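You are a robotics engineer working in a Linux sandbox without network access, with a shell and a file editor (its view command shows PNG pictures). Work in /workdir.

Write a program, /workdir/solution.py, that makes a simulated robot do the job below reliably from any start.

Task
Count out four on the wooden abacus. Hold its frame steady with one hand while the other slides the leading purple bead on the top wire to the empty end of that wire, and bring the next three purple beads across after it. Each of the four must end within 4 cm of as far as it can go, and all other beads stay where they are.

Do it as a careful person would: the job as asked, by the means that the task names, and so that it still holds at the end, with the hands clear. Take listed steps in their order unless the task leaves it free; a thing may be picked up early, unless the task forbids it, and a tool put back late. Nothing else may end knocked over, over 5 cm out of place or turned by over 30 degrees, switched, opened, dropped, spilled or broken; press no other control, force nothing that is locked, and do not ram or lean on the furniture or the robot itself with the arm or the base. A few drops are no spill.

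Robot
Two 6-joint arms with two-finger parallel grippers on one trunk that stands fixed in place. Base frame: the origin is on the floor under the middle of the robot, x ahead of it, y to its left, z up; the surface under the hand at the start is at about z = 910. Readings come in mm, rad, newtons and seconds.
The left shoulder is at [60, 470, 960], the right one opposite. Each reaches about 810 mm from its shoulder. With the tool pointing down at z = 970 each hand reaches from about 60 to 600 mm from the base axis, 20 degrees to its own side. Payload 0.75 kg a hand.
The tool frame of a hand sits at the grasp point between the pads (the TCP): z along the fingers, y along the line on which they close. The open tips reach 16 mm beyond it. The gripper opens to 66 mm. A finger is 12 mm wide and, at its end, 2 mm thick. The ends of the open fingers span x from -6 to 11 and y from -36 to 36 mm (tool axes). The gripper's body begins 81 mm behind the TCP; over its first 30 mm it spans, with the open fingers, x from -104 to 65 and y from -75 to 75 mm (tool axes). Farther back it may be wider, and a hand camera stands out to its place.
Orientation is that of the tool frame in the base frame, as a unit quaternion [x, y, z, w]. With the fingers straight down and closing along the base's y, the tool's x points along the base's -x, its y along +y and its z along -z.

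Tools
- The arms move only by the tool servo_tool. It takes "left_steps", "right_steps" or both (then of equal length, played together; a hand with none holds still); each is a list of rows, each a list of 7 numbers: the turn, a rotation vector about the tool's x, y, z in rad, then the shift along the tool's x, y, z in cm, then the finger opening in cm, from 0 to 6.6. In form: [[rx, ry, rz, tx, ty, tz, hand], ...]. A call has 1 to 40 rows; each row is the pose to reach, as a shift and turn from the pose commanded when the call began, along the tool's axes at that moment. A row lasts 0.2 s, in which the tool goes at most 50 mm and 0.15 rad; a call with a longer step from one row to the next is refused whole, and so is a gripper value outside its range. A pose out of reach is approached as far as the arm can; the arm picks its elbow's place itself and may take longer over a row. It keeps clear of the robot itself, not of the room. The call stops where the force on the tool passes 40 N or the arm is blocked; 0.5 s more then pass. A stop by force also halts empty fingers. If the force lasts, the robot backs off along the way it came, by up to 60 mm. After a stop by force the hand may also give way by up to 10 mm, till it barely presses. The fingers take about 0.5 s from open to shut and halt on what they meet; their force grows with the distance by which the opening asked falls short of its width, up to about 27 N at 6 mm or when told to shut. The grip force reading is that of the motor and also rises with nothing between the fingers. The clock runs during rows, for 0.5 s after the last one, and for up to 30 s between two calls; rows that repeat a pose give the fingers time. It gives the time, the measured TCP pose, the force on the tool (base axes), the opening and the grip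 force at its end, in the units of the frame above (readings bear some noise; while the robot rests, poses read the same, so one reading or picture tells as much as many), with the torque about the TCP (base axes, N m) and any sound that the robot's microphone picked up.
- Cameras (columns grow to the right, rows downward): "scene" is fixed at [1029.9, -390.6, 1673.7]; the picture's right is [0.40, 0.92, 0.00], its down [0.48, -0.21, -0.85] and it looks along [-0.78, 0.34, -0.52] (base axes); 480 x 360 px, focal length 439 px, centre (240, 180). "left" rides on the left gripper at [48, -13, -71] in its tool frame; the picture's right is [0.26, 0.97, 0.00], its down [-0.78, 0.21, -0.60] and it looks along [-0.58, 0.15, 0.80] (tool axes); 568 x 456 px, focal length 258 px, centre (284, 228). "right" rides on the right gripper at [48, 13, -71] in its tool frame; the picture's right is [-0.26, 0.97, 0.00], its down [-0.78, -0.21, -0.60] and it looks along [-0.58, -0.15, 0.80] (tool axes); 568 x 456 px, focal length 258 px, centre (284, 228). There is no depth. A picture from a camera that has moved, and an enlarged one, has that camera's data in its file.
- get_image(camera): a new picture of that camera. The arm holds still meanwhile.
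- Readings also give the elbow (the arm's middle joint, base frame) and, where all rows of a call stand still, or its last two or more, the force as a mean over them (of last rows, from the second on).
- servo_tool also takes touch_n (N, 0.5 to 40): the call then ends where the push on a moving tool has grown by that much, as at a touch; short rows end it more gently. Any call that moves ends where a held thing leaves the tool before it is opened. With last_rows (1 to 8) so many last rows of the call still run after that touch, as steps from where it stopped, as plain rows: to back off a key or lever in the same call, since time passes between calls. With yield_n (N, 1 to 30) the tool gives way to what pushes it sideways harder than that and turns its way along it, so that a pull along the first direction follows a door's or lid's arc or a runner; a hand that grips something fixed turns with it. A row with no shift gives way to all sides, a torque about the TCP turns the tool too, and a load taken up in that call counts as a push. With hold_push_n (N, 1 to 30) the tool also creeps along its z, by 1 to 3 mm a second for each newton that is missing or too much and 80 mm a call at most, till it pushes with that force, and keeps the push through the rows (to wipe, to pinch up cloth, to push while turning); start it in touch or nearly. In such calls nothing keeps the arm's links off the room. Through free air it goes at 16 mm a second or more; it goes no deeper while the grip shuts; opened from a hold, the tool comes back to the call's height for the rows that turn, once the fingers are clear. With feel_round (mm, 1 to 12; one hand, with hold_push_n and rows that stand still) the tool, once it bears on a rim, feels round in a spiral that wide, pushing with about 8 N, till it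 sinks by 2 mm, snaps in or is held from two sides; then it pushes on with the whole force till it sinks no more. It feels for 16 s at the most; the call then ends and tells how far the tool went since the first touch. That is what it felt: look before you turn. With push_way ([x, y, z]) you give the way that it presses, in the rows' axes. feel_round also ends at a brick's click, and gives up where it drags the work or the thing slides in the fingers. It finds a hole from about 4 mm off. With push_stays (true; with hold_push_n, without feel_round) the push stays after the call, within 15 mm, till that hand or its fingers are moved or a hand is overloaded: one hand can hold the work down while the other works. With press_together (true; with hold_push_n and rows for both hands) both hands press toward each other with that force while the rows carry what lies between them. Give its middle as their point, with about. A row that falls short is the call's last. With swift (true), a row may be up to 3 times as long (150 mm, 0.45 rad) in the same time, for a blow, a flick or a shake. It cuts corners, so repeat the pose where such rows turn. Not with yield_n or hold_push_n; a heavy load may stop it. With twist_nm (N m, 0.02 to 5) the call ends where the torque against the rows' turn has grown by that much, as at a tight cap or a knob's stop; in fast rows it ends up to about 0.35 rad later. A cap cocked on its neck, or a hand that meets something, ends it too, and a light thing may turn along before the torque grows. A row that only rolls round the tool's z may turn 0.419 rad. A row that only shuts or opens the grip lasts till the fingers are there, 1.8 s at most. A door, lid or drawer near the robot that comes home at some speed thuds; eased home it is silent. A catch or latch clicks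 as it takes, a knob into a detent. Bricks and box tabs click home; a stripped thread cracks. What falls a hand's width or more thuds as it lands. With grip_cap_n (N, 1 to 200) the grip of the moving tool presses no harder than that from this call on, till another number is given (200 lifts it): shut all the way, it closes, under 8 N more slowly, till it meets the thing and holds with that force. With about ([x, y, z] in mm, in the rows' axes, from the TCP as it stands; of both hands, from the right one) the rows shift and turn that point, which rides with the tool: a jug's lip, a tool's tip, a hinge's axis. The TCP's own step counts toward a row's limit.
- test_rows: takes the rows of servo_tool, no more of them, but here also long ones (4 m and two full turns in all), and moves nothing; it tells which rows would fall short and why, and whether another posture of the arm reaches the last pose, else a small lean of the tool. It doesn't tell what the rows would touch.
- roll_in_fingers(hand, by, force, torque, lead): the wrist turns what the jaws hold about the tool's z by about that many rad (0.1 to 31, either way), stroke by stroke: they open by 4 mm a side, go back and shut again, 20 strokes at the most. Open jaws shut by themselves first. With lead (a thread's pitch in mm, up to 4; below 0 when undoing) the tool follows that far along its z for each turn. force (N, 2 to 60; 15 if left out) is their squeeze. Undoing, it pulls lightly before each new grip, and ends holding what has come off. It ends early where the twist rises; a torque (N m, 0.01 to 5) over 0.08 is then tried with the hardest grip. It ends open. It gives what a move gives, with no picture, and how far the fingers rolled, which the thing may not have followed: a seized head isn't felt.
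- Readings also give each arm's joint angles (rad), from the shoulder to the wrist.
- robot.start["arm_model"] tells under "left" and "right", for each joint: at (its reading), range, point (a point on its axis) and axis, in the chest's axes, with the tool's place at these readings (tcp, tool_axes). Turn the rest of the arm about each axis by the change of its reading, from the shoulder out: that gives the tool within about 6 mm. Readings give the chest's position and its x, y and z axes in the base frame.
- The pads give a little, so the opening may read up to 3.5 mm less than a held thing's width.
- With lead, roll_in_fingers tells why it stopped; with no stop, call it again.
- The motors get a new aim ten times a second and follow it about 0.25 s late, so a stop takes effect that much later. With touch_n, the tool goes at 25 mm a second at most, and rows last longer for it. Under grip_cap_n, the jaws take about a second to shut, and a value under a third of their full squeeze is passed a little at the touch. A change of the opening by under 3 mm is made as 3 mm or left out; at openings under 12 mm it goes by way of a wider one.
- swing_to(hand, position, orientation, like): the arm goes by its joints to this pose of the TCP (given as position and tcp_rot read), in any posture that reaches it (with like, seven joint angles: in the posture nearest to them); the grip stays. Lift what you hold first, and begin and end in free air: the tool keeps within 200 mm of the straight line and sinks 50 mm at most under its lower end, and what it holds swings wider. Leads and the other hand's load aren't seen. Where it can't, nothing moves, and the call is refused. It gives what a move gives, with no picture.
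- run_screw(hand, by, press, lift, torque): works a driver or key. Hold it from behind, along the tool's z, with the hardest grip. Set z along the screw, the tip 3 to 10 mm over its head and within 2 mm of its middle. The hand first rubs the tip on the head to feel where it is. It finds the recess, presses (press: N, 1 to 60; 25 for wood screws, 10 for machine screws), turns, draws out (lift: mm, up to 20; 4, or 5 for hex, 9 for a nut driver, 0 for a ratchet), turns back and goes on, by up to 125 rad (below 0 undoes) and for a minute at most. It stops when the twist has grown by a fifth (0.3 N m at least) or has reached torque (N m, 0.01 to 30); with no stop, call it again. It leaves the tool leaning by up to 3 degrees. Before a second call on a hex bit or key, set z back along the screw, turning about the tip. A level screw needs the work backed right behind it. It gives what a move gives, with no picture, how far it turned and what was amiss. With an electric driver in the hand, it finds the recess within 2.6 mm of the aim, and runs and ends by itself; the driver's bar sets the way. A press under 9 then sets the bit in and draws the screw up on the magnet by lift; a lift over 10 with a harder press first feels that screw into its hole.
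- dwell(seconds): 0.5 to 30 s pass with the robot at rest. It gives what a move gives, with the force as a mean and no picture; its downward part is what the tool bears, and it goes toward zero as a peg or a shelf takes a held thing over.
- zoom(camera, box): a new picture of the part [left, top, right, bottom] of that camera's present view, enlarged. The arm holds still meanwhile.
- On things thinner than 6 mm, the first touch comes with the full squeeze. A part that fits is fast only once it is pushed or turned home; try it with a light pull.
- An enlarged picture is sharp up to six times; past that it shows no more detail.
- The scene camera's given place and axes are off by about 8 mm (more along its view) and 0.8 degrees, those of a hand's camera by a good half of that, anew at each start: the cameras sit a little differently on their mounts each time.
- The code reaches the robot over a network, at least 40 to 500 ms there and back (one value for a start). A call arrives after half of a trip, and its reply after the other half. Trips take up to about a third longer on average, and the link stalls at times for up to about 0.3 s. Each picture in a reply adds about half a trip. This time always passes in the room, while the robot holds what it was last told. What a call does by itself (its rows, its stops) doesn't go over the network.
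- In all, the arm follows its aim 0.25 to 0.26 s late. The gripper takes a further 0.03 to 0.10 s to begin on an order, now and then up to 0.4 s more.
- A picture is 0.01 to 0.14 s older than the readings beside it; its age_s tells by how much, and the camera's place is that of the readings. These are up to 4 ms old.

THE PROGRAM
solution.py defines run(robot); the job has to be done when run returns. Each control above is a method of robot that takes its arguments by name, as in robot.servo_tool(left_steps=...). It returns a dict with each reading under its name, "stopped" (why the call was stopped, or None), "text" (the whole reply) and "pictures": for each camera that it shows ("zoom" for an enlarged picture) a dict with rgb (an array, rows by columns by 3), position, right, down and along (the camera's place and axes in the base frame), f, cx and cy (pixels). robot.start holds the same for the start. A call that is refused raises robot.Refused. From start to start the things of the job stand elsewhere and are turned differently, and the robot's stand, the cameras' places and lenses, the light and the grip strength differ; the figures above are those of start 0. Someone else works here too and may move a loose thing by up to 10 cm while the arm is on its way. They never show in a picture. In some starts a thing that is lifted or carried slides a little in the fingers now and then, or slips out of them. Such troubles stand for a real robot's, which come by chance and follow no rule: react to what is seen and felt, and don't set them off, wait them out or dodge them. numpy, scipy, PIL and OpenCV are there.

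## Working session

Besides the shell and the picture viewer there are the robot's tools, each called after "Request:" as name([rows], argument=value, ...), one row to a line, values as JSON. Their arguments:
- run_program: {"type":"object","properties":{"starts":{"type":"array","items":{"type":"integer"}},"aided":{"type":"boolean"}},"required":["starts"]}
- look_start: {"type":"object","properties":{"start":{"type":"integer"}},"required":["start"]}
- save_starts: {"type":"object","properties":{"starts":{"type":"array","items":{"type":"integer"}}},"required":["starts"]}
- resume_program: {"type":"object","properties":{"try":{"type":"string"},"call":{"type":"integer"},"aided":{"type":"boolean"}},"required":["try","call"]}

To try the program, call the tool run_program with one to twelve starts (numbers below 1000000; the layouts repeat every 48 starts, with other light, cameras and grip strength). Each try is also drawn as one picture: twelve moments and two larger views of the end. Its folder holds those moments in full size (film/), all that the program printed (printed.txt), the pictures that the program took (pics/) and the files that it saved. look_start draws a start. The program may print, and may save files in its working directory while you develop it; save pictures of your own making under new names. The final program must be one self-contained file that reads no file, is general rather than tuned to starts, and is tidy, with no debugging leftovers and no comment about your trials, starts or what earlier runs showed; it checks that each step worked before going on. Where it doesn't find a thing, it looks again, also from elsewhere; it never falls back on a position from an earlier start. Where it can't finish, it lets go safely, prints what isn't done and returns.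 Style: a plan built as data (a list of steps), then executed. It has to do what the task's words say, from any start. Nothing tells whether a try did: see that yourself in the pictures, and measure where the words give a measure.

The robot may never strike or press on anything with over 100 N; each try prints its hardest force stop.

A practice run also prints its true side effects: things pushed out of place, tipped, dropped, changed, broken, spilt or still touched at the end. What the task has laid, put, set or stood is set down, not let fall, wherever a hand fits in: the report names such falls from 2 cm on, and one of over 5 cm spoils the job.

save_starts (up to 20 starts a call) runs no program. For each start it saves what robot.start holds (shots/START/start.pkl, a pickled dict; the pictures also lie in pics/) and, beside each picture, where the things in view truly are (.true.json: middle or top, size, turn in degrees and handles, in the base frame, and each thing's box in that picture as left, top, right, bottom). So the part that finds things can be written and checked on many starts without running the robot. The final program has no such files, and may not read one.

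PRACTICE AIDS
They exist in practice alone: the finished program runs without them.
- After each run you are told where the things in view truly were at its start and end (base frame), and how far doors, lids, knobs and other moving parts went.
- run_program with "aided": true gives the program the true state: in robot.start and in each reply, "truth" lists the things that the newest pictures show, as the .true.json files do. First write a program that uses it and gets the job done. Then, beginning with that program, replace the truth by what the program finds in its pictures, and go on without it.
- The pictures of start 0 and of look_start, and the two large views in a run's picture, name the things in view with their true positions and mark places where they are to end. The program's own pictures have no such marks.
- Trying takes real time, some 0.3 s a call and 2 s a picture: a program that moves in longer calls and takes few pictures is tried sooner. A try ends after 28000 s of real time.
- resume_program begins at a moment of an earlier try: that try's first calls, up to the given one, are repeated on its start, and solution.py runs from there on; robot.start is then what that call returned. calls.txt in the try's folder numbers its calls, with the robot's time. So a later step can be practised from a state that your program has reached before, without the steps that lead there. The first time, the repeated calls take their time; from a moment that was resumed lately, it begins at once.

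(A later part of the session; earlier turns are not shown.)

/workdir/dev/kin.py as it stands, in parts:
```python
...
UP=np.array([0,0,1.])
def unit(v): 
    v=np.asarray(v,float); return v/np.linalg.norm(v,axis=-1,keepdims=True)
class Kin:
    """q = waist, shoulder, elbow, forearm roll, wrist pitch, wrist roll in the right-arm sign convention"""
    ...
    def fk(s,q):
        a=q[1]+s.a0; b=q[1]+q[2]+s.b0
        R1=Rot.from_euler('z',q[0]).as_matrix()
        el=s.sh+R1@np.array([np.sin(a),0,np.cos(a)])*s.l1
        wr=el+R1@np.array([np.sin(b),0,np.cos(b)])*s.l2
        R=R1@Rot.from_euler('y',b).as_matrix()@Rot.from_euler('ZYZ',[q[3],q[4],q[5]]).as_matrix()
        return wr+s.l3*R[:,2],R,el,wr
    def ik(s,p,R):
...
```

View /tmp/a.png

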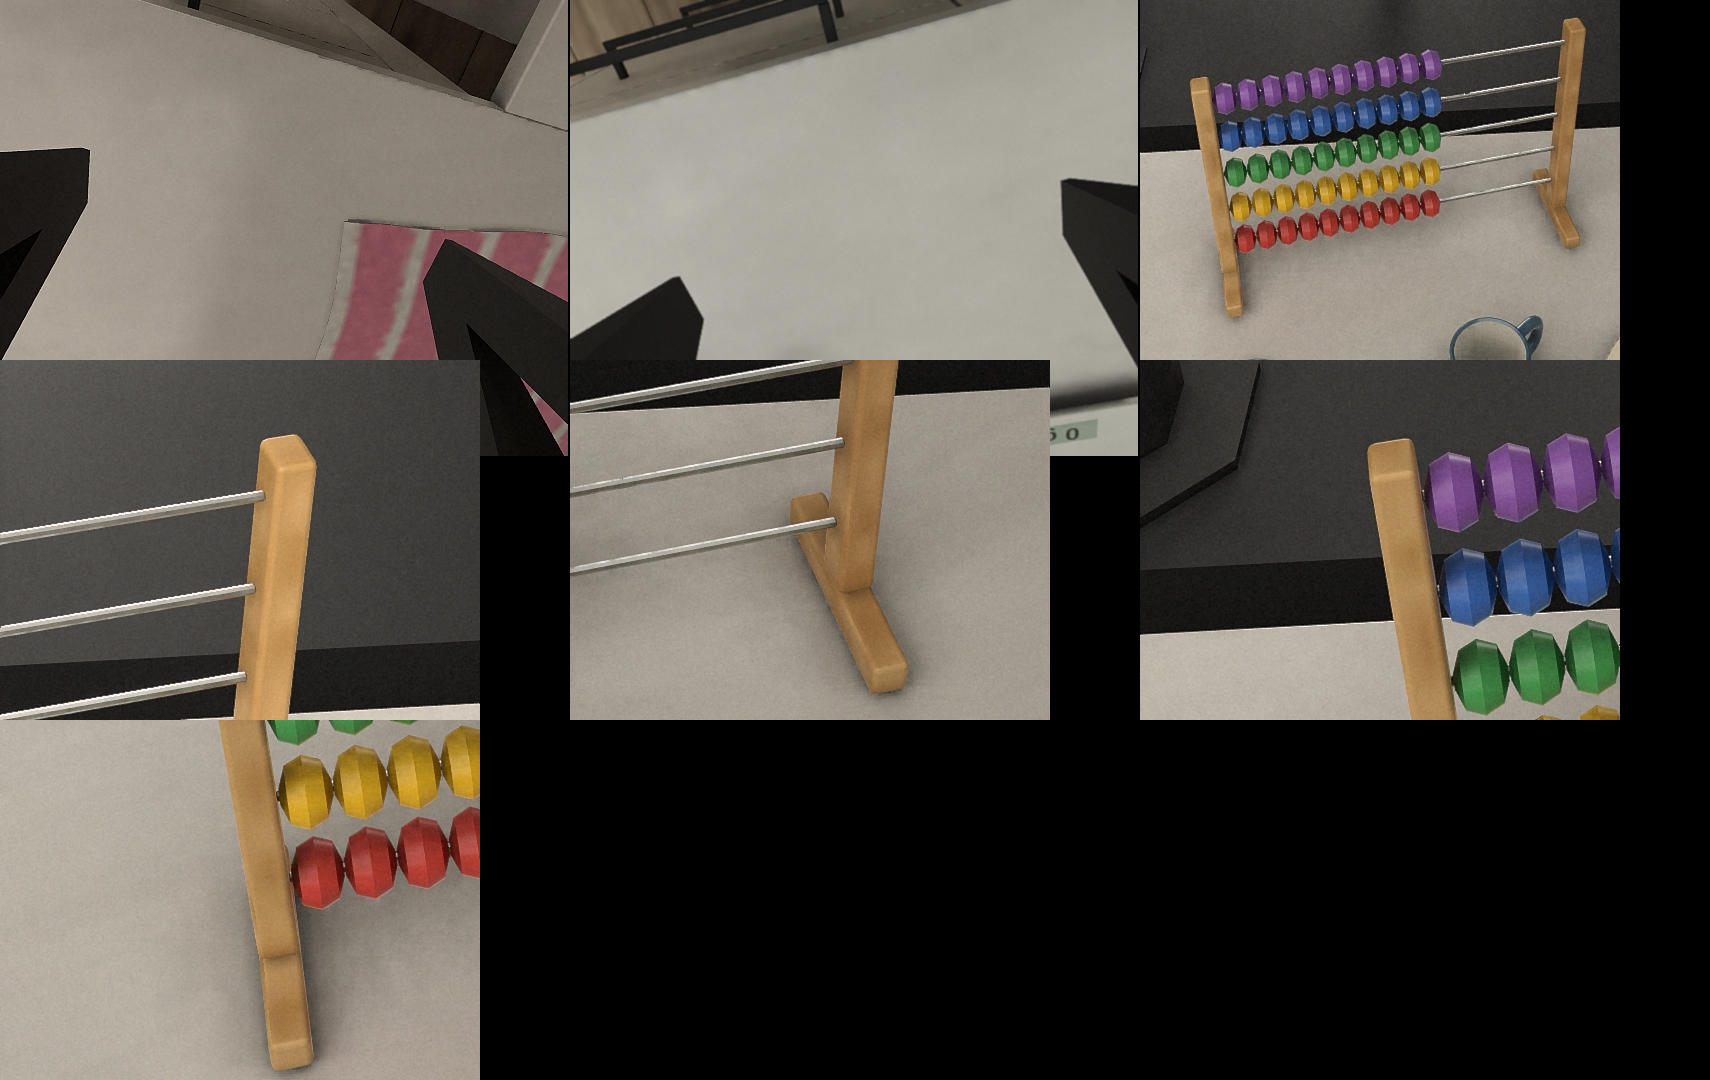

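```bash
cd /workdir; cat dev/kin.py > solution.py; cat >> solution.py <<'EOF'
import pickle
class Hand:
    def __init__(s,robot,side,log):
        s.robot=robot; s.side=side; s.k=Kin(robot.start,side); s.log=log
        s.p=np.array(robot.start[side+'_position']); s.R=Rot.from_quat(robot.start[side+'_tcp_rot']).as_matrix(); s.op=6.6
    def rows(s,poses,tag='',op=None):
        if op is not None: s.op=op
        for i in range(0,len(poses),40):
            part=poses[i:i+40]
            rows=[[*Rot.from_matrix(s.R.T@R).as_rotvec(),*(s.R.T@(p-s.p)/10),s.op] for p,R in part]
            r=s.robot.servo_tool(**{s.side+'_steps':[[float(x) for x in w] for w in rows]})
            s.p,s.R=part[-1]
            s.log.append((tag,s.side,s.p.copy(),s.R.copy(),r))
            if r['stopped']: print(tag,r['stopped'])
        return r
    def line(s,p,R,step=20,tag='',op=None):
        rv=Rot.from_matrix(s.R.T@R).as_rotvec()
        n=int(max(np.linalg.norm(p-s.p)/step,np.linalg.norm(rv)/0.1))+1
        return s.rows([(s.p+(p-s.p)*t,s.R@Rot.from_rotvec(rv*t).as_matrix()) for t in np.linspace(0,1,n+1)[1:]],tag,op)
    def joint(s,p,R,tag=''):
        q0,_=s.k.ik(s.p,s.R); q1,sl=s.k.ik(p,R); print(tag,q1.round(2),sl)
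        n=int(max(np.linalg.norm(p-s.p)/25,np.abs(q1-q0).sum()/0.13))+1
        return s.rows([s.k.fk(q0+(q1-q0)*t)[:2] for t in np.linspace(0,1,n+1)[1:]],tag)
    def pic(s,tag):
        s.log.append((tag,s.side,s.p.copy(),s.R.copy(),s.robot.get_image(camera=s.side)))
def run(robot):
    log=[('start','',0,0,robot.start)]
    cam=robot.start['pictures']['scene']
    def zoom(p,h,tag):
        d=p-cam['position']; c=np.array([cam['cx']+cam['f']*d@cam['right']/(d@cam['along']),cam['cy']+cam['f']*d@cam['down']/(d@cam['along'])])
        log.append((tag,'scene',0,0,robot.zoom(camera='scene',box=[int(c[0]-h*4/3),int(c[1]-h),int(c[0]+h*4/3),int(c[1]+h)])))
    L=Hand(robot,'left',log)
    L.line(L.p+[0,0,130],L.R)
    P=np.array([300,30,1300.])
    a=unit(cam['position']-P)
    z=np.array([0,-1,0.]); z=unit(z-a*(a@z))
    for name,R in [('side',np.c_[np.cross(a,z),a,z]),('top',np.c_[-a,np.cross(z,-a),z])]:
        L.joint(P,R,name)
        for op in (6.6,0):
            L.rows([(L.p,L.R)]*3,name,op)
            zoom(P-110*z,66,name); zoom(P-30*z,30,name); L.pic(name)
    L.rows([(L.p,L.R)]*3,name,6.6)
    T={t['name']:t for t in robot.start['truth']}
    b=np.array(T['purple bead ten']['centre']); yaw=np.radians(T['abacus']['yaw']); w=np.array([np.cos(yaw),np.sin(yaw),0])
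    n=np.array([w[1],-w[0],0]); n*=np.sign(n[0])
    def frame(phi,al,f):
        phi,al=np.radians([phi,al])
        z=np.cos(al)*(np.sin(phi)*n-np.cos(phi)*UP)-np.sin(al)*w
        y=f*(np.cos(phi)*n+np.sin(phi)*UP)
        return np.c_[np.cross(y,z),y,z]
    for f in (1,-1):
        R=frame(60,15,f); S=b-100*R[:,2]
        L.joint(S+[-40,0,60],R,'pre'); L.pic('pre'); L.line(S,R,tag='stand',op=4.4); L.pic('stand')
        S=b-55*R[:,2]; L.line(S,R,10,'near'); L.pic('near')
        if f==1:
            for d in (3,6,10,15,25,40,70,116,113,110,105,100,90,60,0,-60):
                L.line(S+d*w,R,10,'slide%d'%d)
                if d in (10,40,116,100,0,-60): L.pic('slide%d'%d)
            for d in (3,6,10,15,25,22,19,15,10,0):
                L.line(S-60*w+d*UP,R,10,'up%d'%d)
                if d in (25,0): L.pic('up%d'%d)
        else:
            for d in (116,-60):
                L.line(S+d*w,R,10,'slide%d'%d); L.pic('slide%d'%d)
        L.line(b-100*R[:,2]+[-40,0,60],R,tag='back')
    pickle.dump(log,open('log.pkl','wb'))
EOF
```

```text
(no output)
```

Request:
run_program(starts=[2], aided=true)

```text
start 2: the program ran to its end; ended at 104 s after 73 calls; force stops 0; side effects: none; picture: runs/007_start2/film.png
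truly, at the start (base frame, mm): abacus middle [451.0, -37.0, 1035.0], turned 100.0 degrees; purple bead ten middle [445.0, -4.0, 1139.0], slid to 0.0 (shut 0.0, open 116.0); purple bead nine middle [449.0, -24.0, 1139.0], slid to 0.0 (shut 0.0, open 116.0); purple bead eight middle [452.0, -44.0, 1139.0], slid to 0.0 (shut 0.0, open 116.0); purple bead seven middle [456.0, -65.0, 1139.0], slid to 0.0 (shut 0.0, open 116.0); purple bead one middle [476.0, -186.0, 1139.0], slid to 0.0 (shut 0.0, open 116.0); blue bead one middle [476.0, -186.0, 1094.0], slid to 0.0 (shut 0.0, open 116.0); purple bead two middle [473.0, -166.0, 1139.0], slid to 0.0 (shut 0.0, open 116.0); green bead one middle [476.0, -186.0, 1049.0], slid to 0.0 (shut 0.0, open 116.0); blue bead two middle [473.0, -166.0, 1094.0], slid to 0.0 (shut 0.0, open 116.0); green bead two middle [473.0, -166.0, 1049.0], slid to 0.0 (shut 0.0, open 116.0); purple bead three middle [470.0, -145.0, 1139.0], slid to 0.0 (shut 0.0, open 116.0); yellow bead one middle [476.0, -186.0, 1004.0], slid to 0.0 (shut 0.0, open 116.0); blue bead three middle [470.0, -145.0, 1094.0], slid to 0.0 (shut 0.0, open 116.0); green bead three middle [470.0, -145.0, 1049.0], slid to 0.0 (shut 0.0, open 116.0); yellow bead two middle [473.0, -166.0, 1004.0], slid to 0.0 (shut 0.0, open 116.0)
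truly, at the end (base frame, mm): abacus middle [451.0, -37.0, 1035.0], turned 100.0 degrees; purple bead ten middle [445.0, -4.0, 1139.0], slid to 0.0 (shut 0.0, open 116.0); purple bead nine middle [449.0, -24.0, 1139.0], slid to 0.0 (shut 0.0, open 116.0); purple bead eight middle [452.0, -44.0, 1139.0], slid to 0.0 (shut 0.0, open 116.0); purple bead seven middle [456.0, -65.0, 1139.0], slid to 0.0 (shut 0.0, open 116.0); blue bead ten middle [445.0, -4.0, 1094.0], slid to 0.0 (shut 0.0, open 116.0); blue bead nine middle [449.0, -24.0, 1094.0], slid to 0.0 (shut 0.0, open 116.0); purple bead six middle [459.0, -85.0, 1139.0], slid to 0.0 (shut 0.0, open 116.0); blue bead eight middle [452.0, -44.0, 1094.0], slid to 0.0 (shut 0.0, open 116.0); blue bead seven middle [456.0, -65.0, 1094.0], slid to 0.0 (shut 0.0, open 116.0); purple bead five middle [463.0, -105.0, 1139.0], slid to 0.0 (shut 0.0, open 116.0); blue bead six middle [459.0, -85.0, 1094.0], slid to 0.0 (shut 0.0, open 116.0); green bead ten middle [445.0, -4.0, 1049.0], slid to 0.0 (shut 0.0, open 116.0); purple bead four middle [466.0, -125.0, 1139.0], slid to 0.0 (shut 0.0, open 116.0); green bead nine middle [449.0, -24.0, 1049.0], slid to 0.0 (shut 0.0, open 116.0); blue bead five middle [463.0, -105.0, 1094.0], slid to 0.0 (shut 0.0, open 116.0)
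truly, parts that move: purple bead ten slides from 0 (shut) to 116 (open) mm: 0 at the start, 0 to 0 on the way, 0 at the end; purple bead nine slides from 0 (shut) to 116 (open) mm: 0 at the start, 0 to 0 on the way, 0 at the end; purple bead eight slides from 0 (shut) to 116 (open) mm: 0 at the start, 0 to 0 on the way, 0 at the end; purple bead seven slides from 0 (shut) to 116 (open) mm: 0 at the start, 0 to 0 on the way, 0 at the end; purple bead one slides from 0 (shut) to 116 (open) mm: 0 at the start, 0 to 0 on the way, 0 at the end; blue bead one slides from 0 (shut) to 116 (open) mm: 0 at the start, 0 to 0 on the way, 0 at the end; purple bead two slides from 0 (shut) to 116 (open) mm: 0 at the start, 0 to 0 on the way, 0 at the end; green bead one slides from 0 (shut) to 116 (open) mm: 0 at the start, 0 to 0 on the way, 0 at the end
side [-0.75 -0.01  1.42 -1.39  0.93  1.8 ] 109.10006592202956
top [-0.75 -0.01  1.42 -1.39  0.93  0.23] 109.10006592202956
pre [-1.38  0.45  0.64  0.98  1.55  0.42] 14.975587435282591
pre [-1.38  0.45  0.64  0.98  1.55 -2.72] 14.975587435282591
```

```bash
cd /workdir/dev; cat > lag.py <<'EOF'
from kin import *
import pickle,cv2
log=pickle.load(open('../runs/007_start2/log.pkl','rb'))
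k=Kin(log[0][4],'left'); np.set_printoptions(precision=1,suppress=True,linewidth=200,sign=' ')
qp=None
ims=[]
for tag,side,p,R,r in log[1:]:
    if 'left_position' in r:
        q=np.array(r['left_joint angles'])[[0,1,3,4,5,6]]*k.sign
        qc,_=k.ik(p,R)
        if qp is None: qp=qc
        print(f'{tag:9s}',np.array(r['left_position'])-p,'dq',np.round((qc-qp)*1000).astype(int),'err',np.round((q-qc)*1000).astype(int),np.round(r['left_ft_force']).astype(int)); qp=qc
    elif side=='scene':
        P=r['pictures']['zoom']; im=cv2.convertScaleAbs(((P['rgb']/255.)**0.55*255)).copy()
        def px(x):
            d=x-P['position']; return (int(P['cx']+P['f']*d@P['right']/(d@P['along'])),int(P['cy']+P['f']*d@P['down']/(d@P['along'])))
        ax=0 if tag=='side' else 1
        for z in range(-200,21,20):
            for x in range(-100,101,20):
                cv2.circle(im,px(lp+lR[:,2]*z+lR[:,ax]*x),1 if (x or z) else 3,(255,0,0) if x<=0 else (0,255,0),-1)
        ims.append(im)
    if 'left_position' in r: lp=np.array(r['left_position']); lR=Rot.from_quat(r['left_tcp_rot']).as_matrix()
W=np.vstack([np.hstack([cv2.resize(ims[i],None,fx=1.6,fy=1.6) for i in (0,1)]),np.hstack([cv2.resize(ims[i],None,fx=1.6,fy=1.6) for i in (4,5)])])
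cv2.imwrite('/tmp/a.png',W[...,::-1])
EOF
python3 lag.py
```

```text
          [ -1.3   0.6 -48.1] dq [ 0  0  0  0  0  0] err [   4 -159  389   -3 -235    2] [-10  -1 -14]
side      [ -1.3   1.9 -46.1] dq [ -625    39   532 -1160 -1246  1498] err [ -1 -38 192 -44 -60 164] [ 2  1  7]
side      [ -1.4   1.2 -46.3] dq [-125    8  106 -232 -249  300] err [   2  -16  170 -103  -15  202] [ 2  1  6]
side      [ -1.3   0.9 -46.7] dq [ 0  0  0  0  0  0] err [   0  -16  172 -105  -17  206] [ 1  1  5]
side      [ -1.    0.6 -47.9] dq [ 0  0  0  0  0  0] err [   0  -16  173 -105  -19  206] [-2  3  1]
top       [ -0.9  -0.3 -48.6] dq [    0     0     0     0     0 -1571] err [  -4  -15  177 -112  -22  218] [ 3 -2  5]
top       [ -0.8  -0.4 -49. ] dq [ 0  0  0  0  0  0] err [  -4  -15  177 -112  -22  206] [-3  3  1]
top       [ -0.6  -0.5 -49.4] dq [ 0  0  0  0  0  0] err [  -4  -13  177 -112  -22  206] [ 1 -1  2]
top       [ -0.8  -0.7 -50.8] dq [ 0  0  0  0  0  0] err [  -4  -13  178 -108  -24  206] [-1  3  1]
pre       [ -1.   -1.8 -52.5] dq [-629  455 -774 2373  625  195] err [  -3  -91  330   16 -124 -189] [ -3  23 -12]
stand     [ -1.7  -2.1 -52. ] dq [  86  -69  326   -9 -211 -169] err [  -6  -17  203   46  -89 -152] [ 1 -9  7]
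near      [ -1.2   0.8 -51.5] dq [ 76  57 -16 -18 -85  10] err [  -4  -19  203   62  -90 -155] [-9 18 -6]
slide3    [ -0.4  -3.  -51.4] dq [  1 -14  22   2  -6  -6] err [  -4   -3  181   61  -87 -148] [ 2 -9  6]
slide6    [  0.1  -4.3 -59.6] dq [  1 -13  21   2  -5  -6] err [  -3   10  181   59  -87 -149] [  3 -16   6]
slide10   [  0.6  -6.4 -69. ] dq [  2 -17  28   2  -7  -8] err [  -5   26  180   61  -87 -149] [  7 -23   5]
slide15   [  0.7  -6.9 -68.8] dq [  2 -21  33   3  -8  -9] err [  -5   33  171   63  -83 -145] [  7 -23   4]
slide25   [  0.5  -6.7 -67.7] dq [  4 -41  63   5 -16 -17] err [  -6   36  166   65  -81 -147] [  7 -22   4]
slide40   [ -0.4  -5.8 -66.1] dq [  6 -58  86   7 -21 -21] err [  -7   36  162   68  -77 -148] [  7 -20   4]
slide70   [  1.1  -6.  -63.6] dq [  14 -108  153   11  -36  -31] err [  -5   43  146   71  -73 -146] [  6 -19   3]
slide116  [  0.7  -5.4 -60.4] dq [  26 -154  198    9  -46  -24] err [  -6   46  142   82  -70 -154] [  5 -16   3]
slide113  [  0.4  -1.8 -60.8] dq [ -2  10 -12   0   3   1] err [  -4   35  156   82  -74 -155] [-1 -1 -3]
slide110  [  0.5   0.4 -57.8] dq [ -2  10 -12   0   3   1] err [  -2   25  161   82  -77 -155] [-4  7 -7]
slide105  [ -0.1   1.7 -50.8] dq [ -3  16 -20  -1   5   2] err [   0   10  160   84  -80 -157] [-3 14 -7]
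slide100  [ -0.3   2.  -49.7] dq [ -3  17 -21  -1   5   2] err [  -1    7  162   84  -80 -155] [-5 15 -6]
slide90   [ -0.7   2.5 -50.5] dq [ -6  33 -42  -2  10   5] err [  -2    4  167   84  -82 -157] [-4 16 -6]
slide60   [  0.2   1.6 -51.6] dq [ -16  104 -139   -8   32   23] err [   0    1  172   76  -85 -155] [-5 17 -6]
slide0    [ -0.2   1.1 -52.2] dq [ -25  238 -358  -28   88   90] err [  -3  -20  212   68  -98 -160] [-6 20 -8]
slide-60  [  1.1   0.8 -52.2] dq [ -20  426 -756  -47  213  259] err [   0 -144  453   57 -179 -237] [ -9  31 -10]
up3       [  0.3  -0.6 -52.9] dq [ 0 -4  0  0  3  3] err [  -2 -130  425   53 -170 -228] [-10  31 -11]
up6       [  0.1  -0.7 -52.7] dq [ 0 -4  0  0  3  3] err [  -2 -121  410   51 -166 -222] [ -9  30 -11]
up10      [  0.4  -1.2 -52.4] dq [ 0 -6  0  0  3  4] err [  -2 -101  366   46 -152 -201] [-7 23 -9]
up15      [  0.4  -1.2 -52.6] dq [ 0 -7  0  0  4  6] err [  -2  -82  324   41 -141 -183] [ -9  30 -11]
up25      [  0.3  -0.8 -52.4] dq [  0 -14   0  -1   8  11] err [  -2  -31  219   29 -109 -136] [ -8  27 -11]
up22      [  0.3  -1.6 -53. ] dq [ 0  4  0  0 -3 -3] err [  -2  -31  223   29 -105 -139] [ 4 -9  7]
up19      [  0.8  -4.4 -64.4] dq [ 0  4  0  0 -3 -3] err [  -2  -32  261   29 -118 -155] [  7 -22   8]
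up15      [  1.6  -6.8 -72.6] dq [ 0  6  0  0 -3 -4] err [  -2  -36  298   33 -129 -172] [ 11 -33   8]
up10      [  1.8  -7.6 -76.6] dq [ 0  7  0  0 -4 -6] err [  -2  -52  342   39 -141 -191] [ 12 -36   8]
up0       [  1.4  -6.9 -76.3] dq [  0  14   0   1  -9 -11] err [  -2  -92  425   50 -166 -227] [ 12 -36   8]
back      [  2.  -10.9 -66.6] dq [-142 -413  446   74   83 -100] err [  -1  -54  321   21 -131 -192] [  6 -24   8]
pre       [ -0.   -8.7 -66.4] dq [    0     0     0     0     0 -3142] err [  -5  -61  332   23 -126 -185] [ 1 -3 -4]
stand     [ -0.   -5.6 -64.2] dq [  86  -69  326   -9 -211 -169] err [  -4    7  201   48  -87 -150] [  4 -19   5]
near      [ -1.9   0.9 -51.5] dq [ 76  57 -16 -18 -85  10] err [  -6  -17  202   64  -86 -156] [-8 18 -7]
slide116  [ 16.6 -93.1 -64. ] dq [  57 -428  604   41 -145 -123] err [ -47  343 -268   26   22  -52] [  7 -21   4]
slide-60  [  4.  -14.  -51.9] dq [  -76   853 -1360   -87   358   382] err [ -2  44  85  13 -69 -79] [-4 15 -4]
back      [  4.9 -25.5 -66.1] dq [-142 -413  446   74   83 -100] err [  -1   24  189    9  -98 -136] [  6 -27  10]
```

View /tmp/a.png

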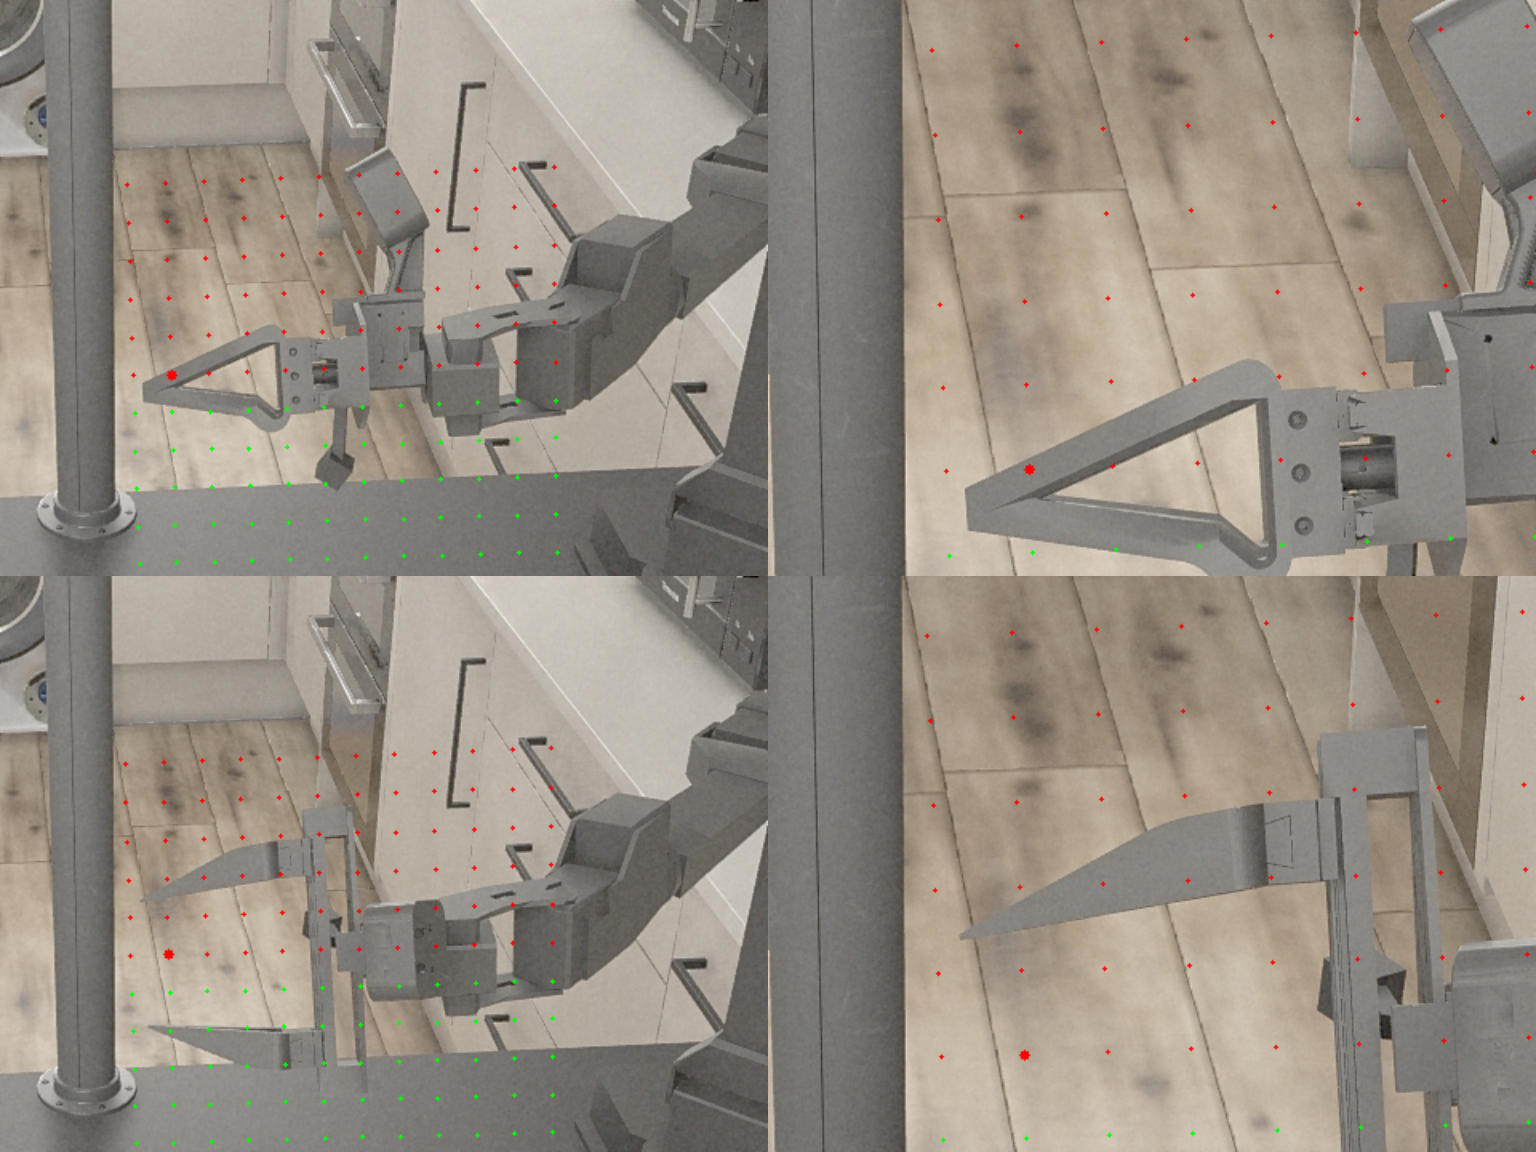

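```bash
cd /workdir/dev; python3 -c "
import pickle,cv2,numpy as np
log=pickle.load(open('../runs/007_start2/log.pkl','rb'))
ims=[]
for tag,side,p,R,r in log[1:]:
    if 'left' in r.get('pictures',{}):
        im=r['pictures']['left']['rgb'].copy(); cv2.putText(im,tag,(5,20),0,.7,(255,0,0),2); ims.append((tag,im))
print([t for t,_ in ims])
sel=[1,5,6,9,16,17]
W=np.vstack([np.hstack([ims[i][1] for i in sel[:3]]),np.hstack([ims[i][1] for i in sel[3:]])])
cv2.imwrite('/tmp/a.png',W[...,::-1])"
```

```text
['side', 'side', 'top', 'top', 'pre', 'stand', 'near', 'slide10', 'slide40', 'slide116', 'slide100', 'slide0', 'slide-60', 'up25', 'up0', 'pre', 'stand', 'near', 'slide116', 'slide-60']
```

View /tmp/a.png

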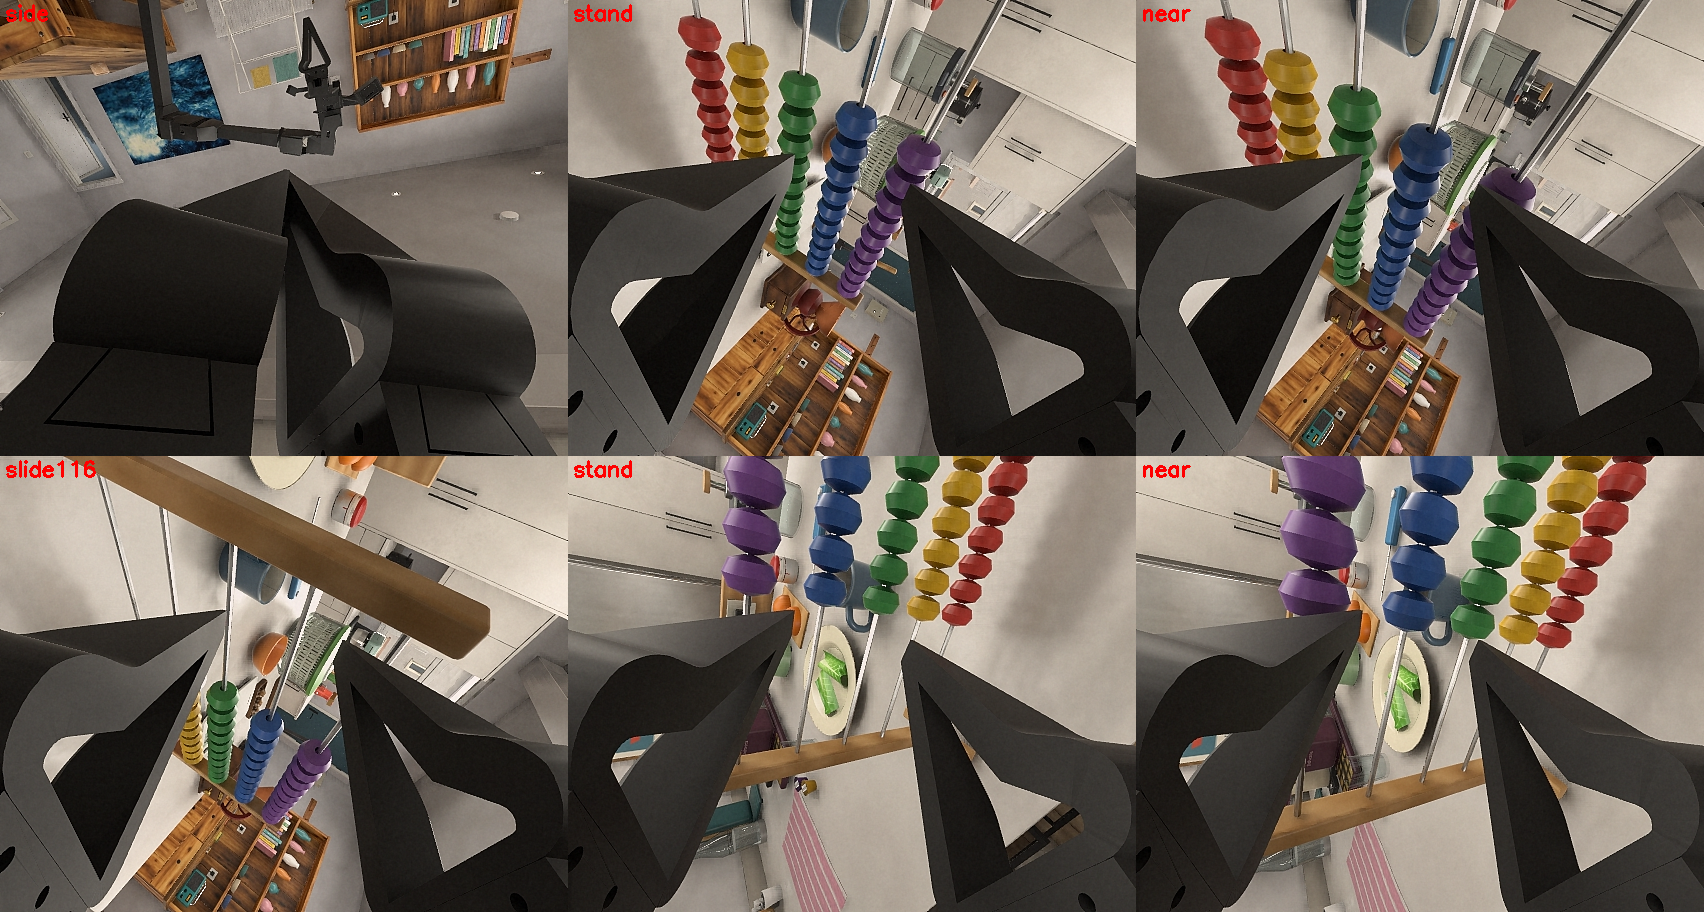

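```bash
cd /workdir/dev; cat > col.py <<'EOF'
import pickle,json,cv2,numpy as np
import matplotlib; matplotlib.use('Agg')
EOF
python3 col.py 2>&1 | tail -1; cat > col.py <<'EOF'
import pickle,json,cv2,numpy as np
rows=[]
H=np.zeros((180,256))
out=[]
for s in range(48):
    st=pickle.load(open(f'../shots/{s}/start.pkl','rb')); P=st['pictures']['scene']
    a=[t for t in json.load(open(f'../shots/{s}/pics/000_scene.true.json'))['things'] if t['name']=='abacus'][0]
    l,t,r,b=a['box']; hsv=cv2.cvtColor(P['rgb'][t:b,l:r].astype(np.float32)/255,cv2.COLOR_RGB2HSV).reshape(-1,3)
    o=[]
    for lo,hi,sm in [(250,320,.3),(195,245,.4),(95,165,.35),(39,62,.7),(-20,14,.5),(22,42,.4)]:
        h=np.where(hsv[:,0]>340,hsv[:,0]-360,hsv[:,0]); m=(h>lo)&(h<hi)&(hsv[:,1]>sm)&(hsv[:,2]>.15)
        if lo==22: m&=hsv[:,1]<.7
        o+= [np.median(h[m]),np.median(hsv[m,1])*100,np.median(hsv[m,2])*100]
    out.append(o)
    m=hsv[:,2]>.15
    np.add.at(H,((hsv[m,0]/2).astype(int)%180,(hsv[m,1]*255).astype(int)),1)
out=np.array(out); np.set_printoptions(precision=0,suppress=True,linewidth=200)
print(out.min(0).reshape(6,3).T,np.median(out,0).reshape(6,3).T,out.max(0).reshape(6,3).T,sep='\n')
im=cv2.applyColorMap((np.log1p(H)/np.log1p(300)*255).clip(0,255).astype(np.uint8).T,cv2.COLORMAP_JET)
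im=cv2.resize(im,(1440,512),interpolation=cv2.INTER_NEAREST)
for h in range(0,360,20): cv2.putText(im,str(h),(h*4,505),0,.4,(255,255,255),1); cv2.line(im,(h*4,490),(h*4,512),(255,255,255))
for s in range(1,10): cv2.putText(im,str(s/10),(700,int(s*51.2)),0,.4,(255,255,255),1)
cv2.imwrite('/tmp/a.png',im)
EOF
python3 col.py
```

```text
ModuleNotFoundError: No module named 'matplotlib'
[[260. 218. 117.  41.  -1.  30.]
 [ 39.  54.  41.  74.  59.  42.]
 [ 37.  36.  32.  46.  44.  36.]]
[[278. 220. 125.  44.   4.  33.]
 [ 43.  59.  45.  77.  64.  49.]
 [ 59.  57.  49.  70.  61.  69.]]
[[289. 222. 139.  48.   6.  36.]
 [ 47.  65.  50.  83.  68.  53.]
 [ 73.  73.  63.  87.  76.  81.]]
```

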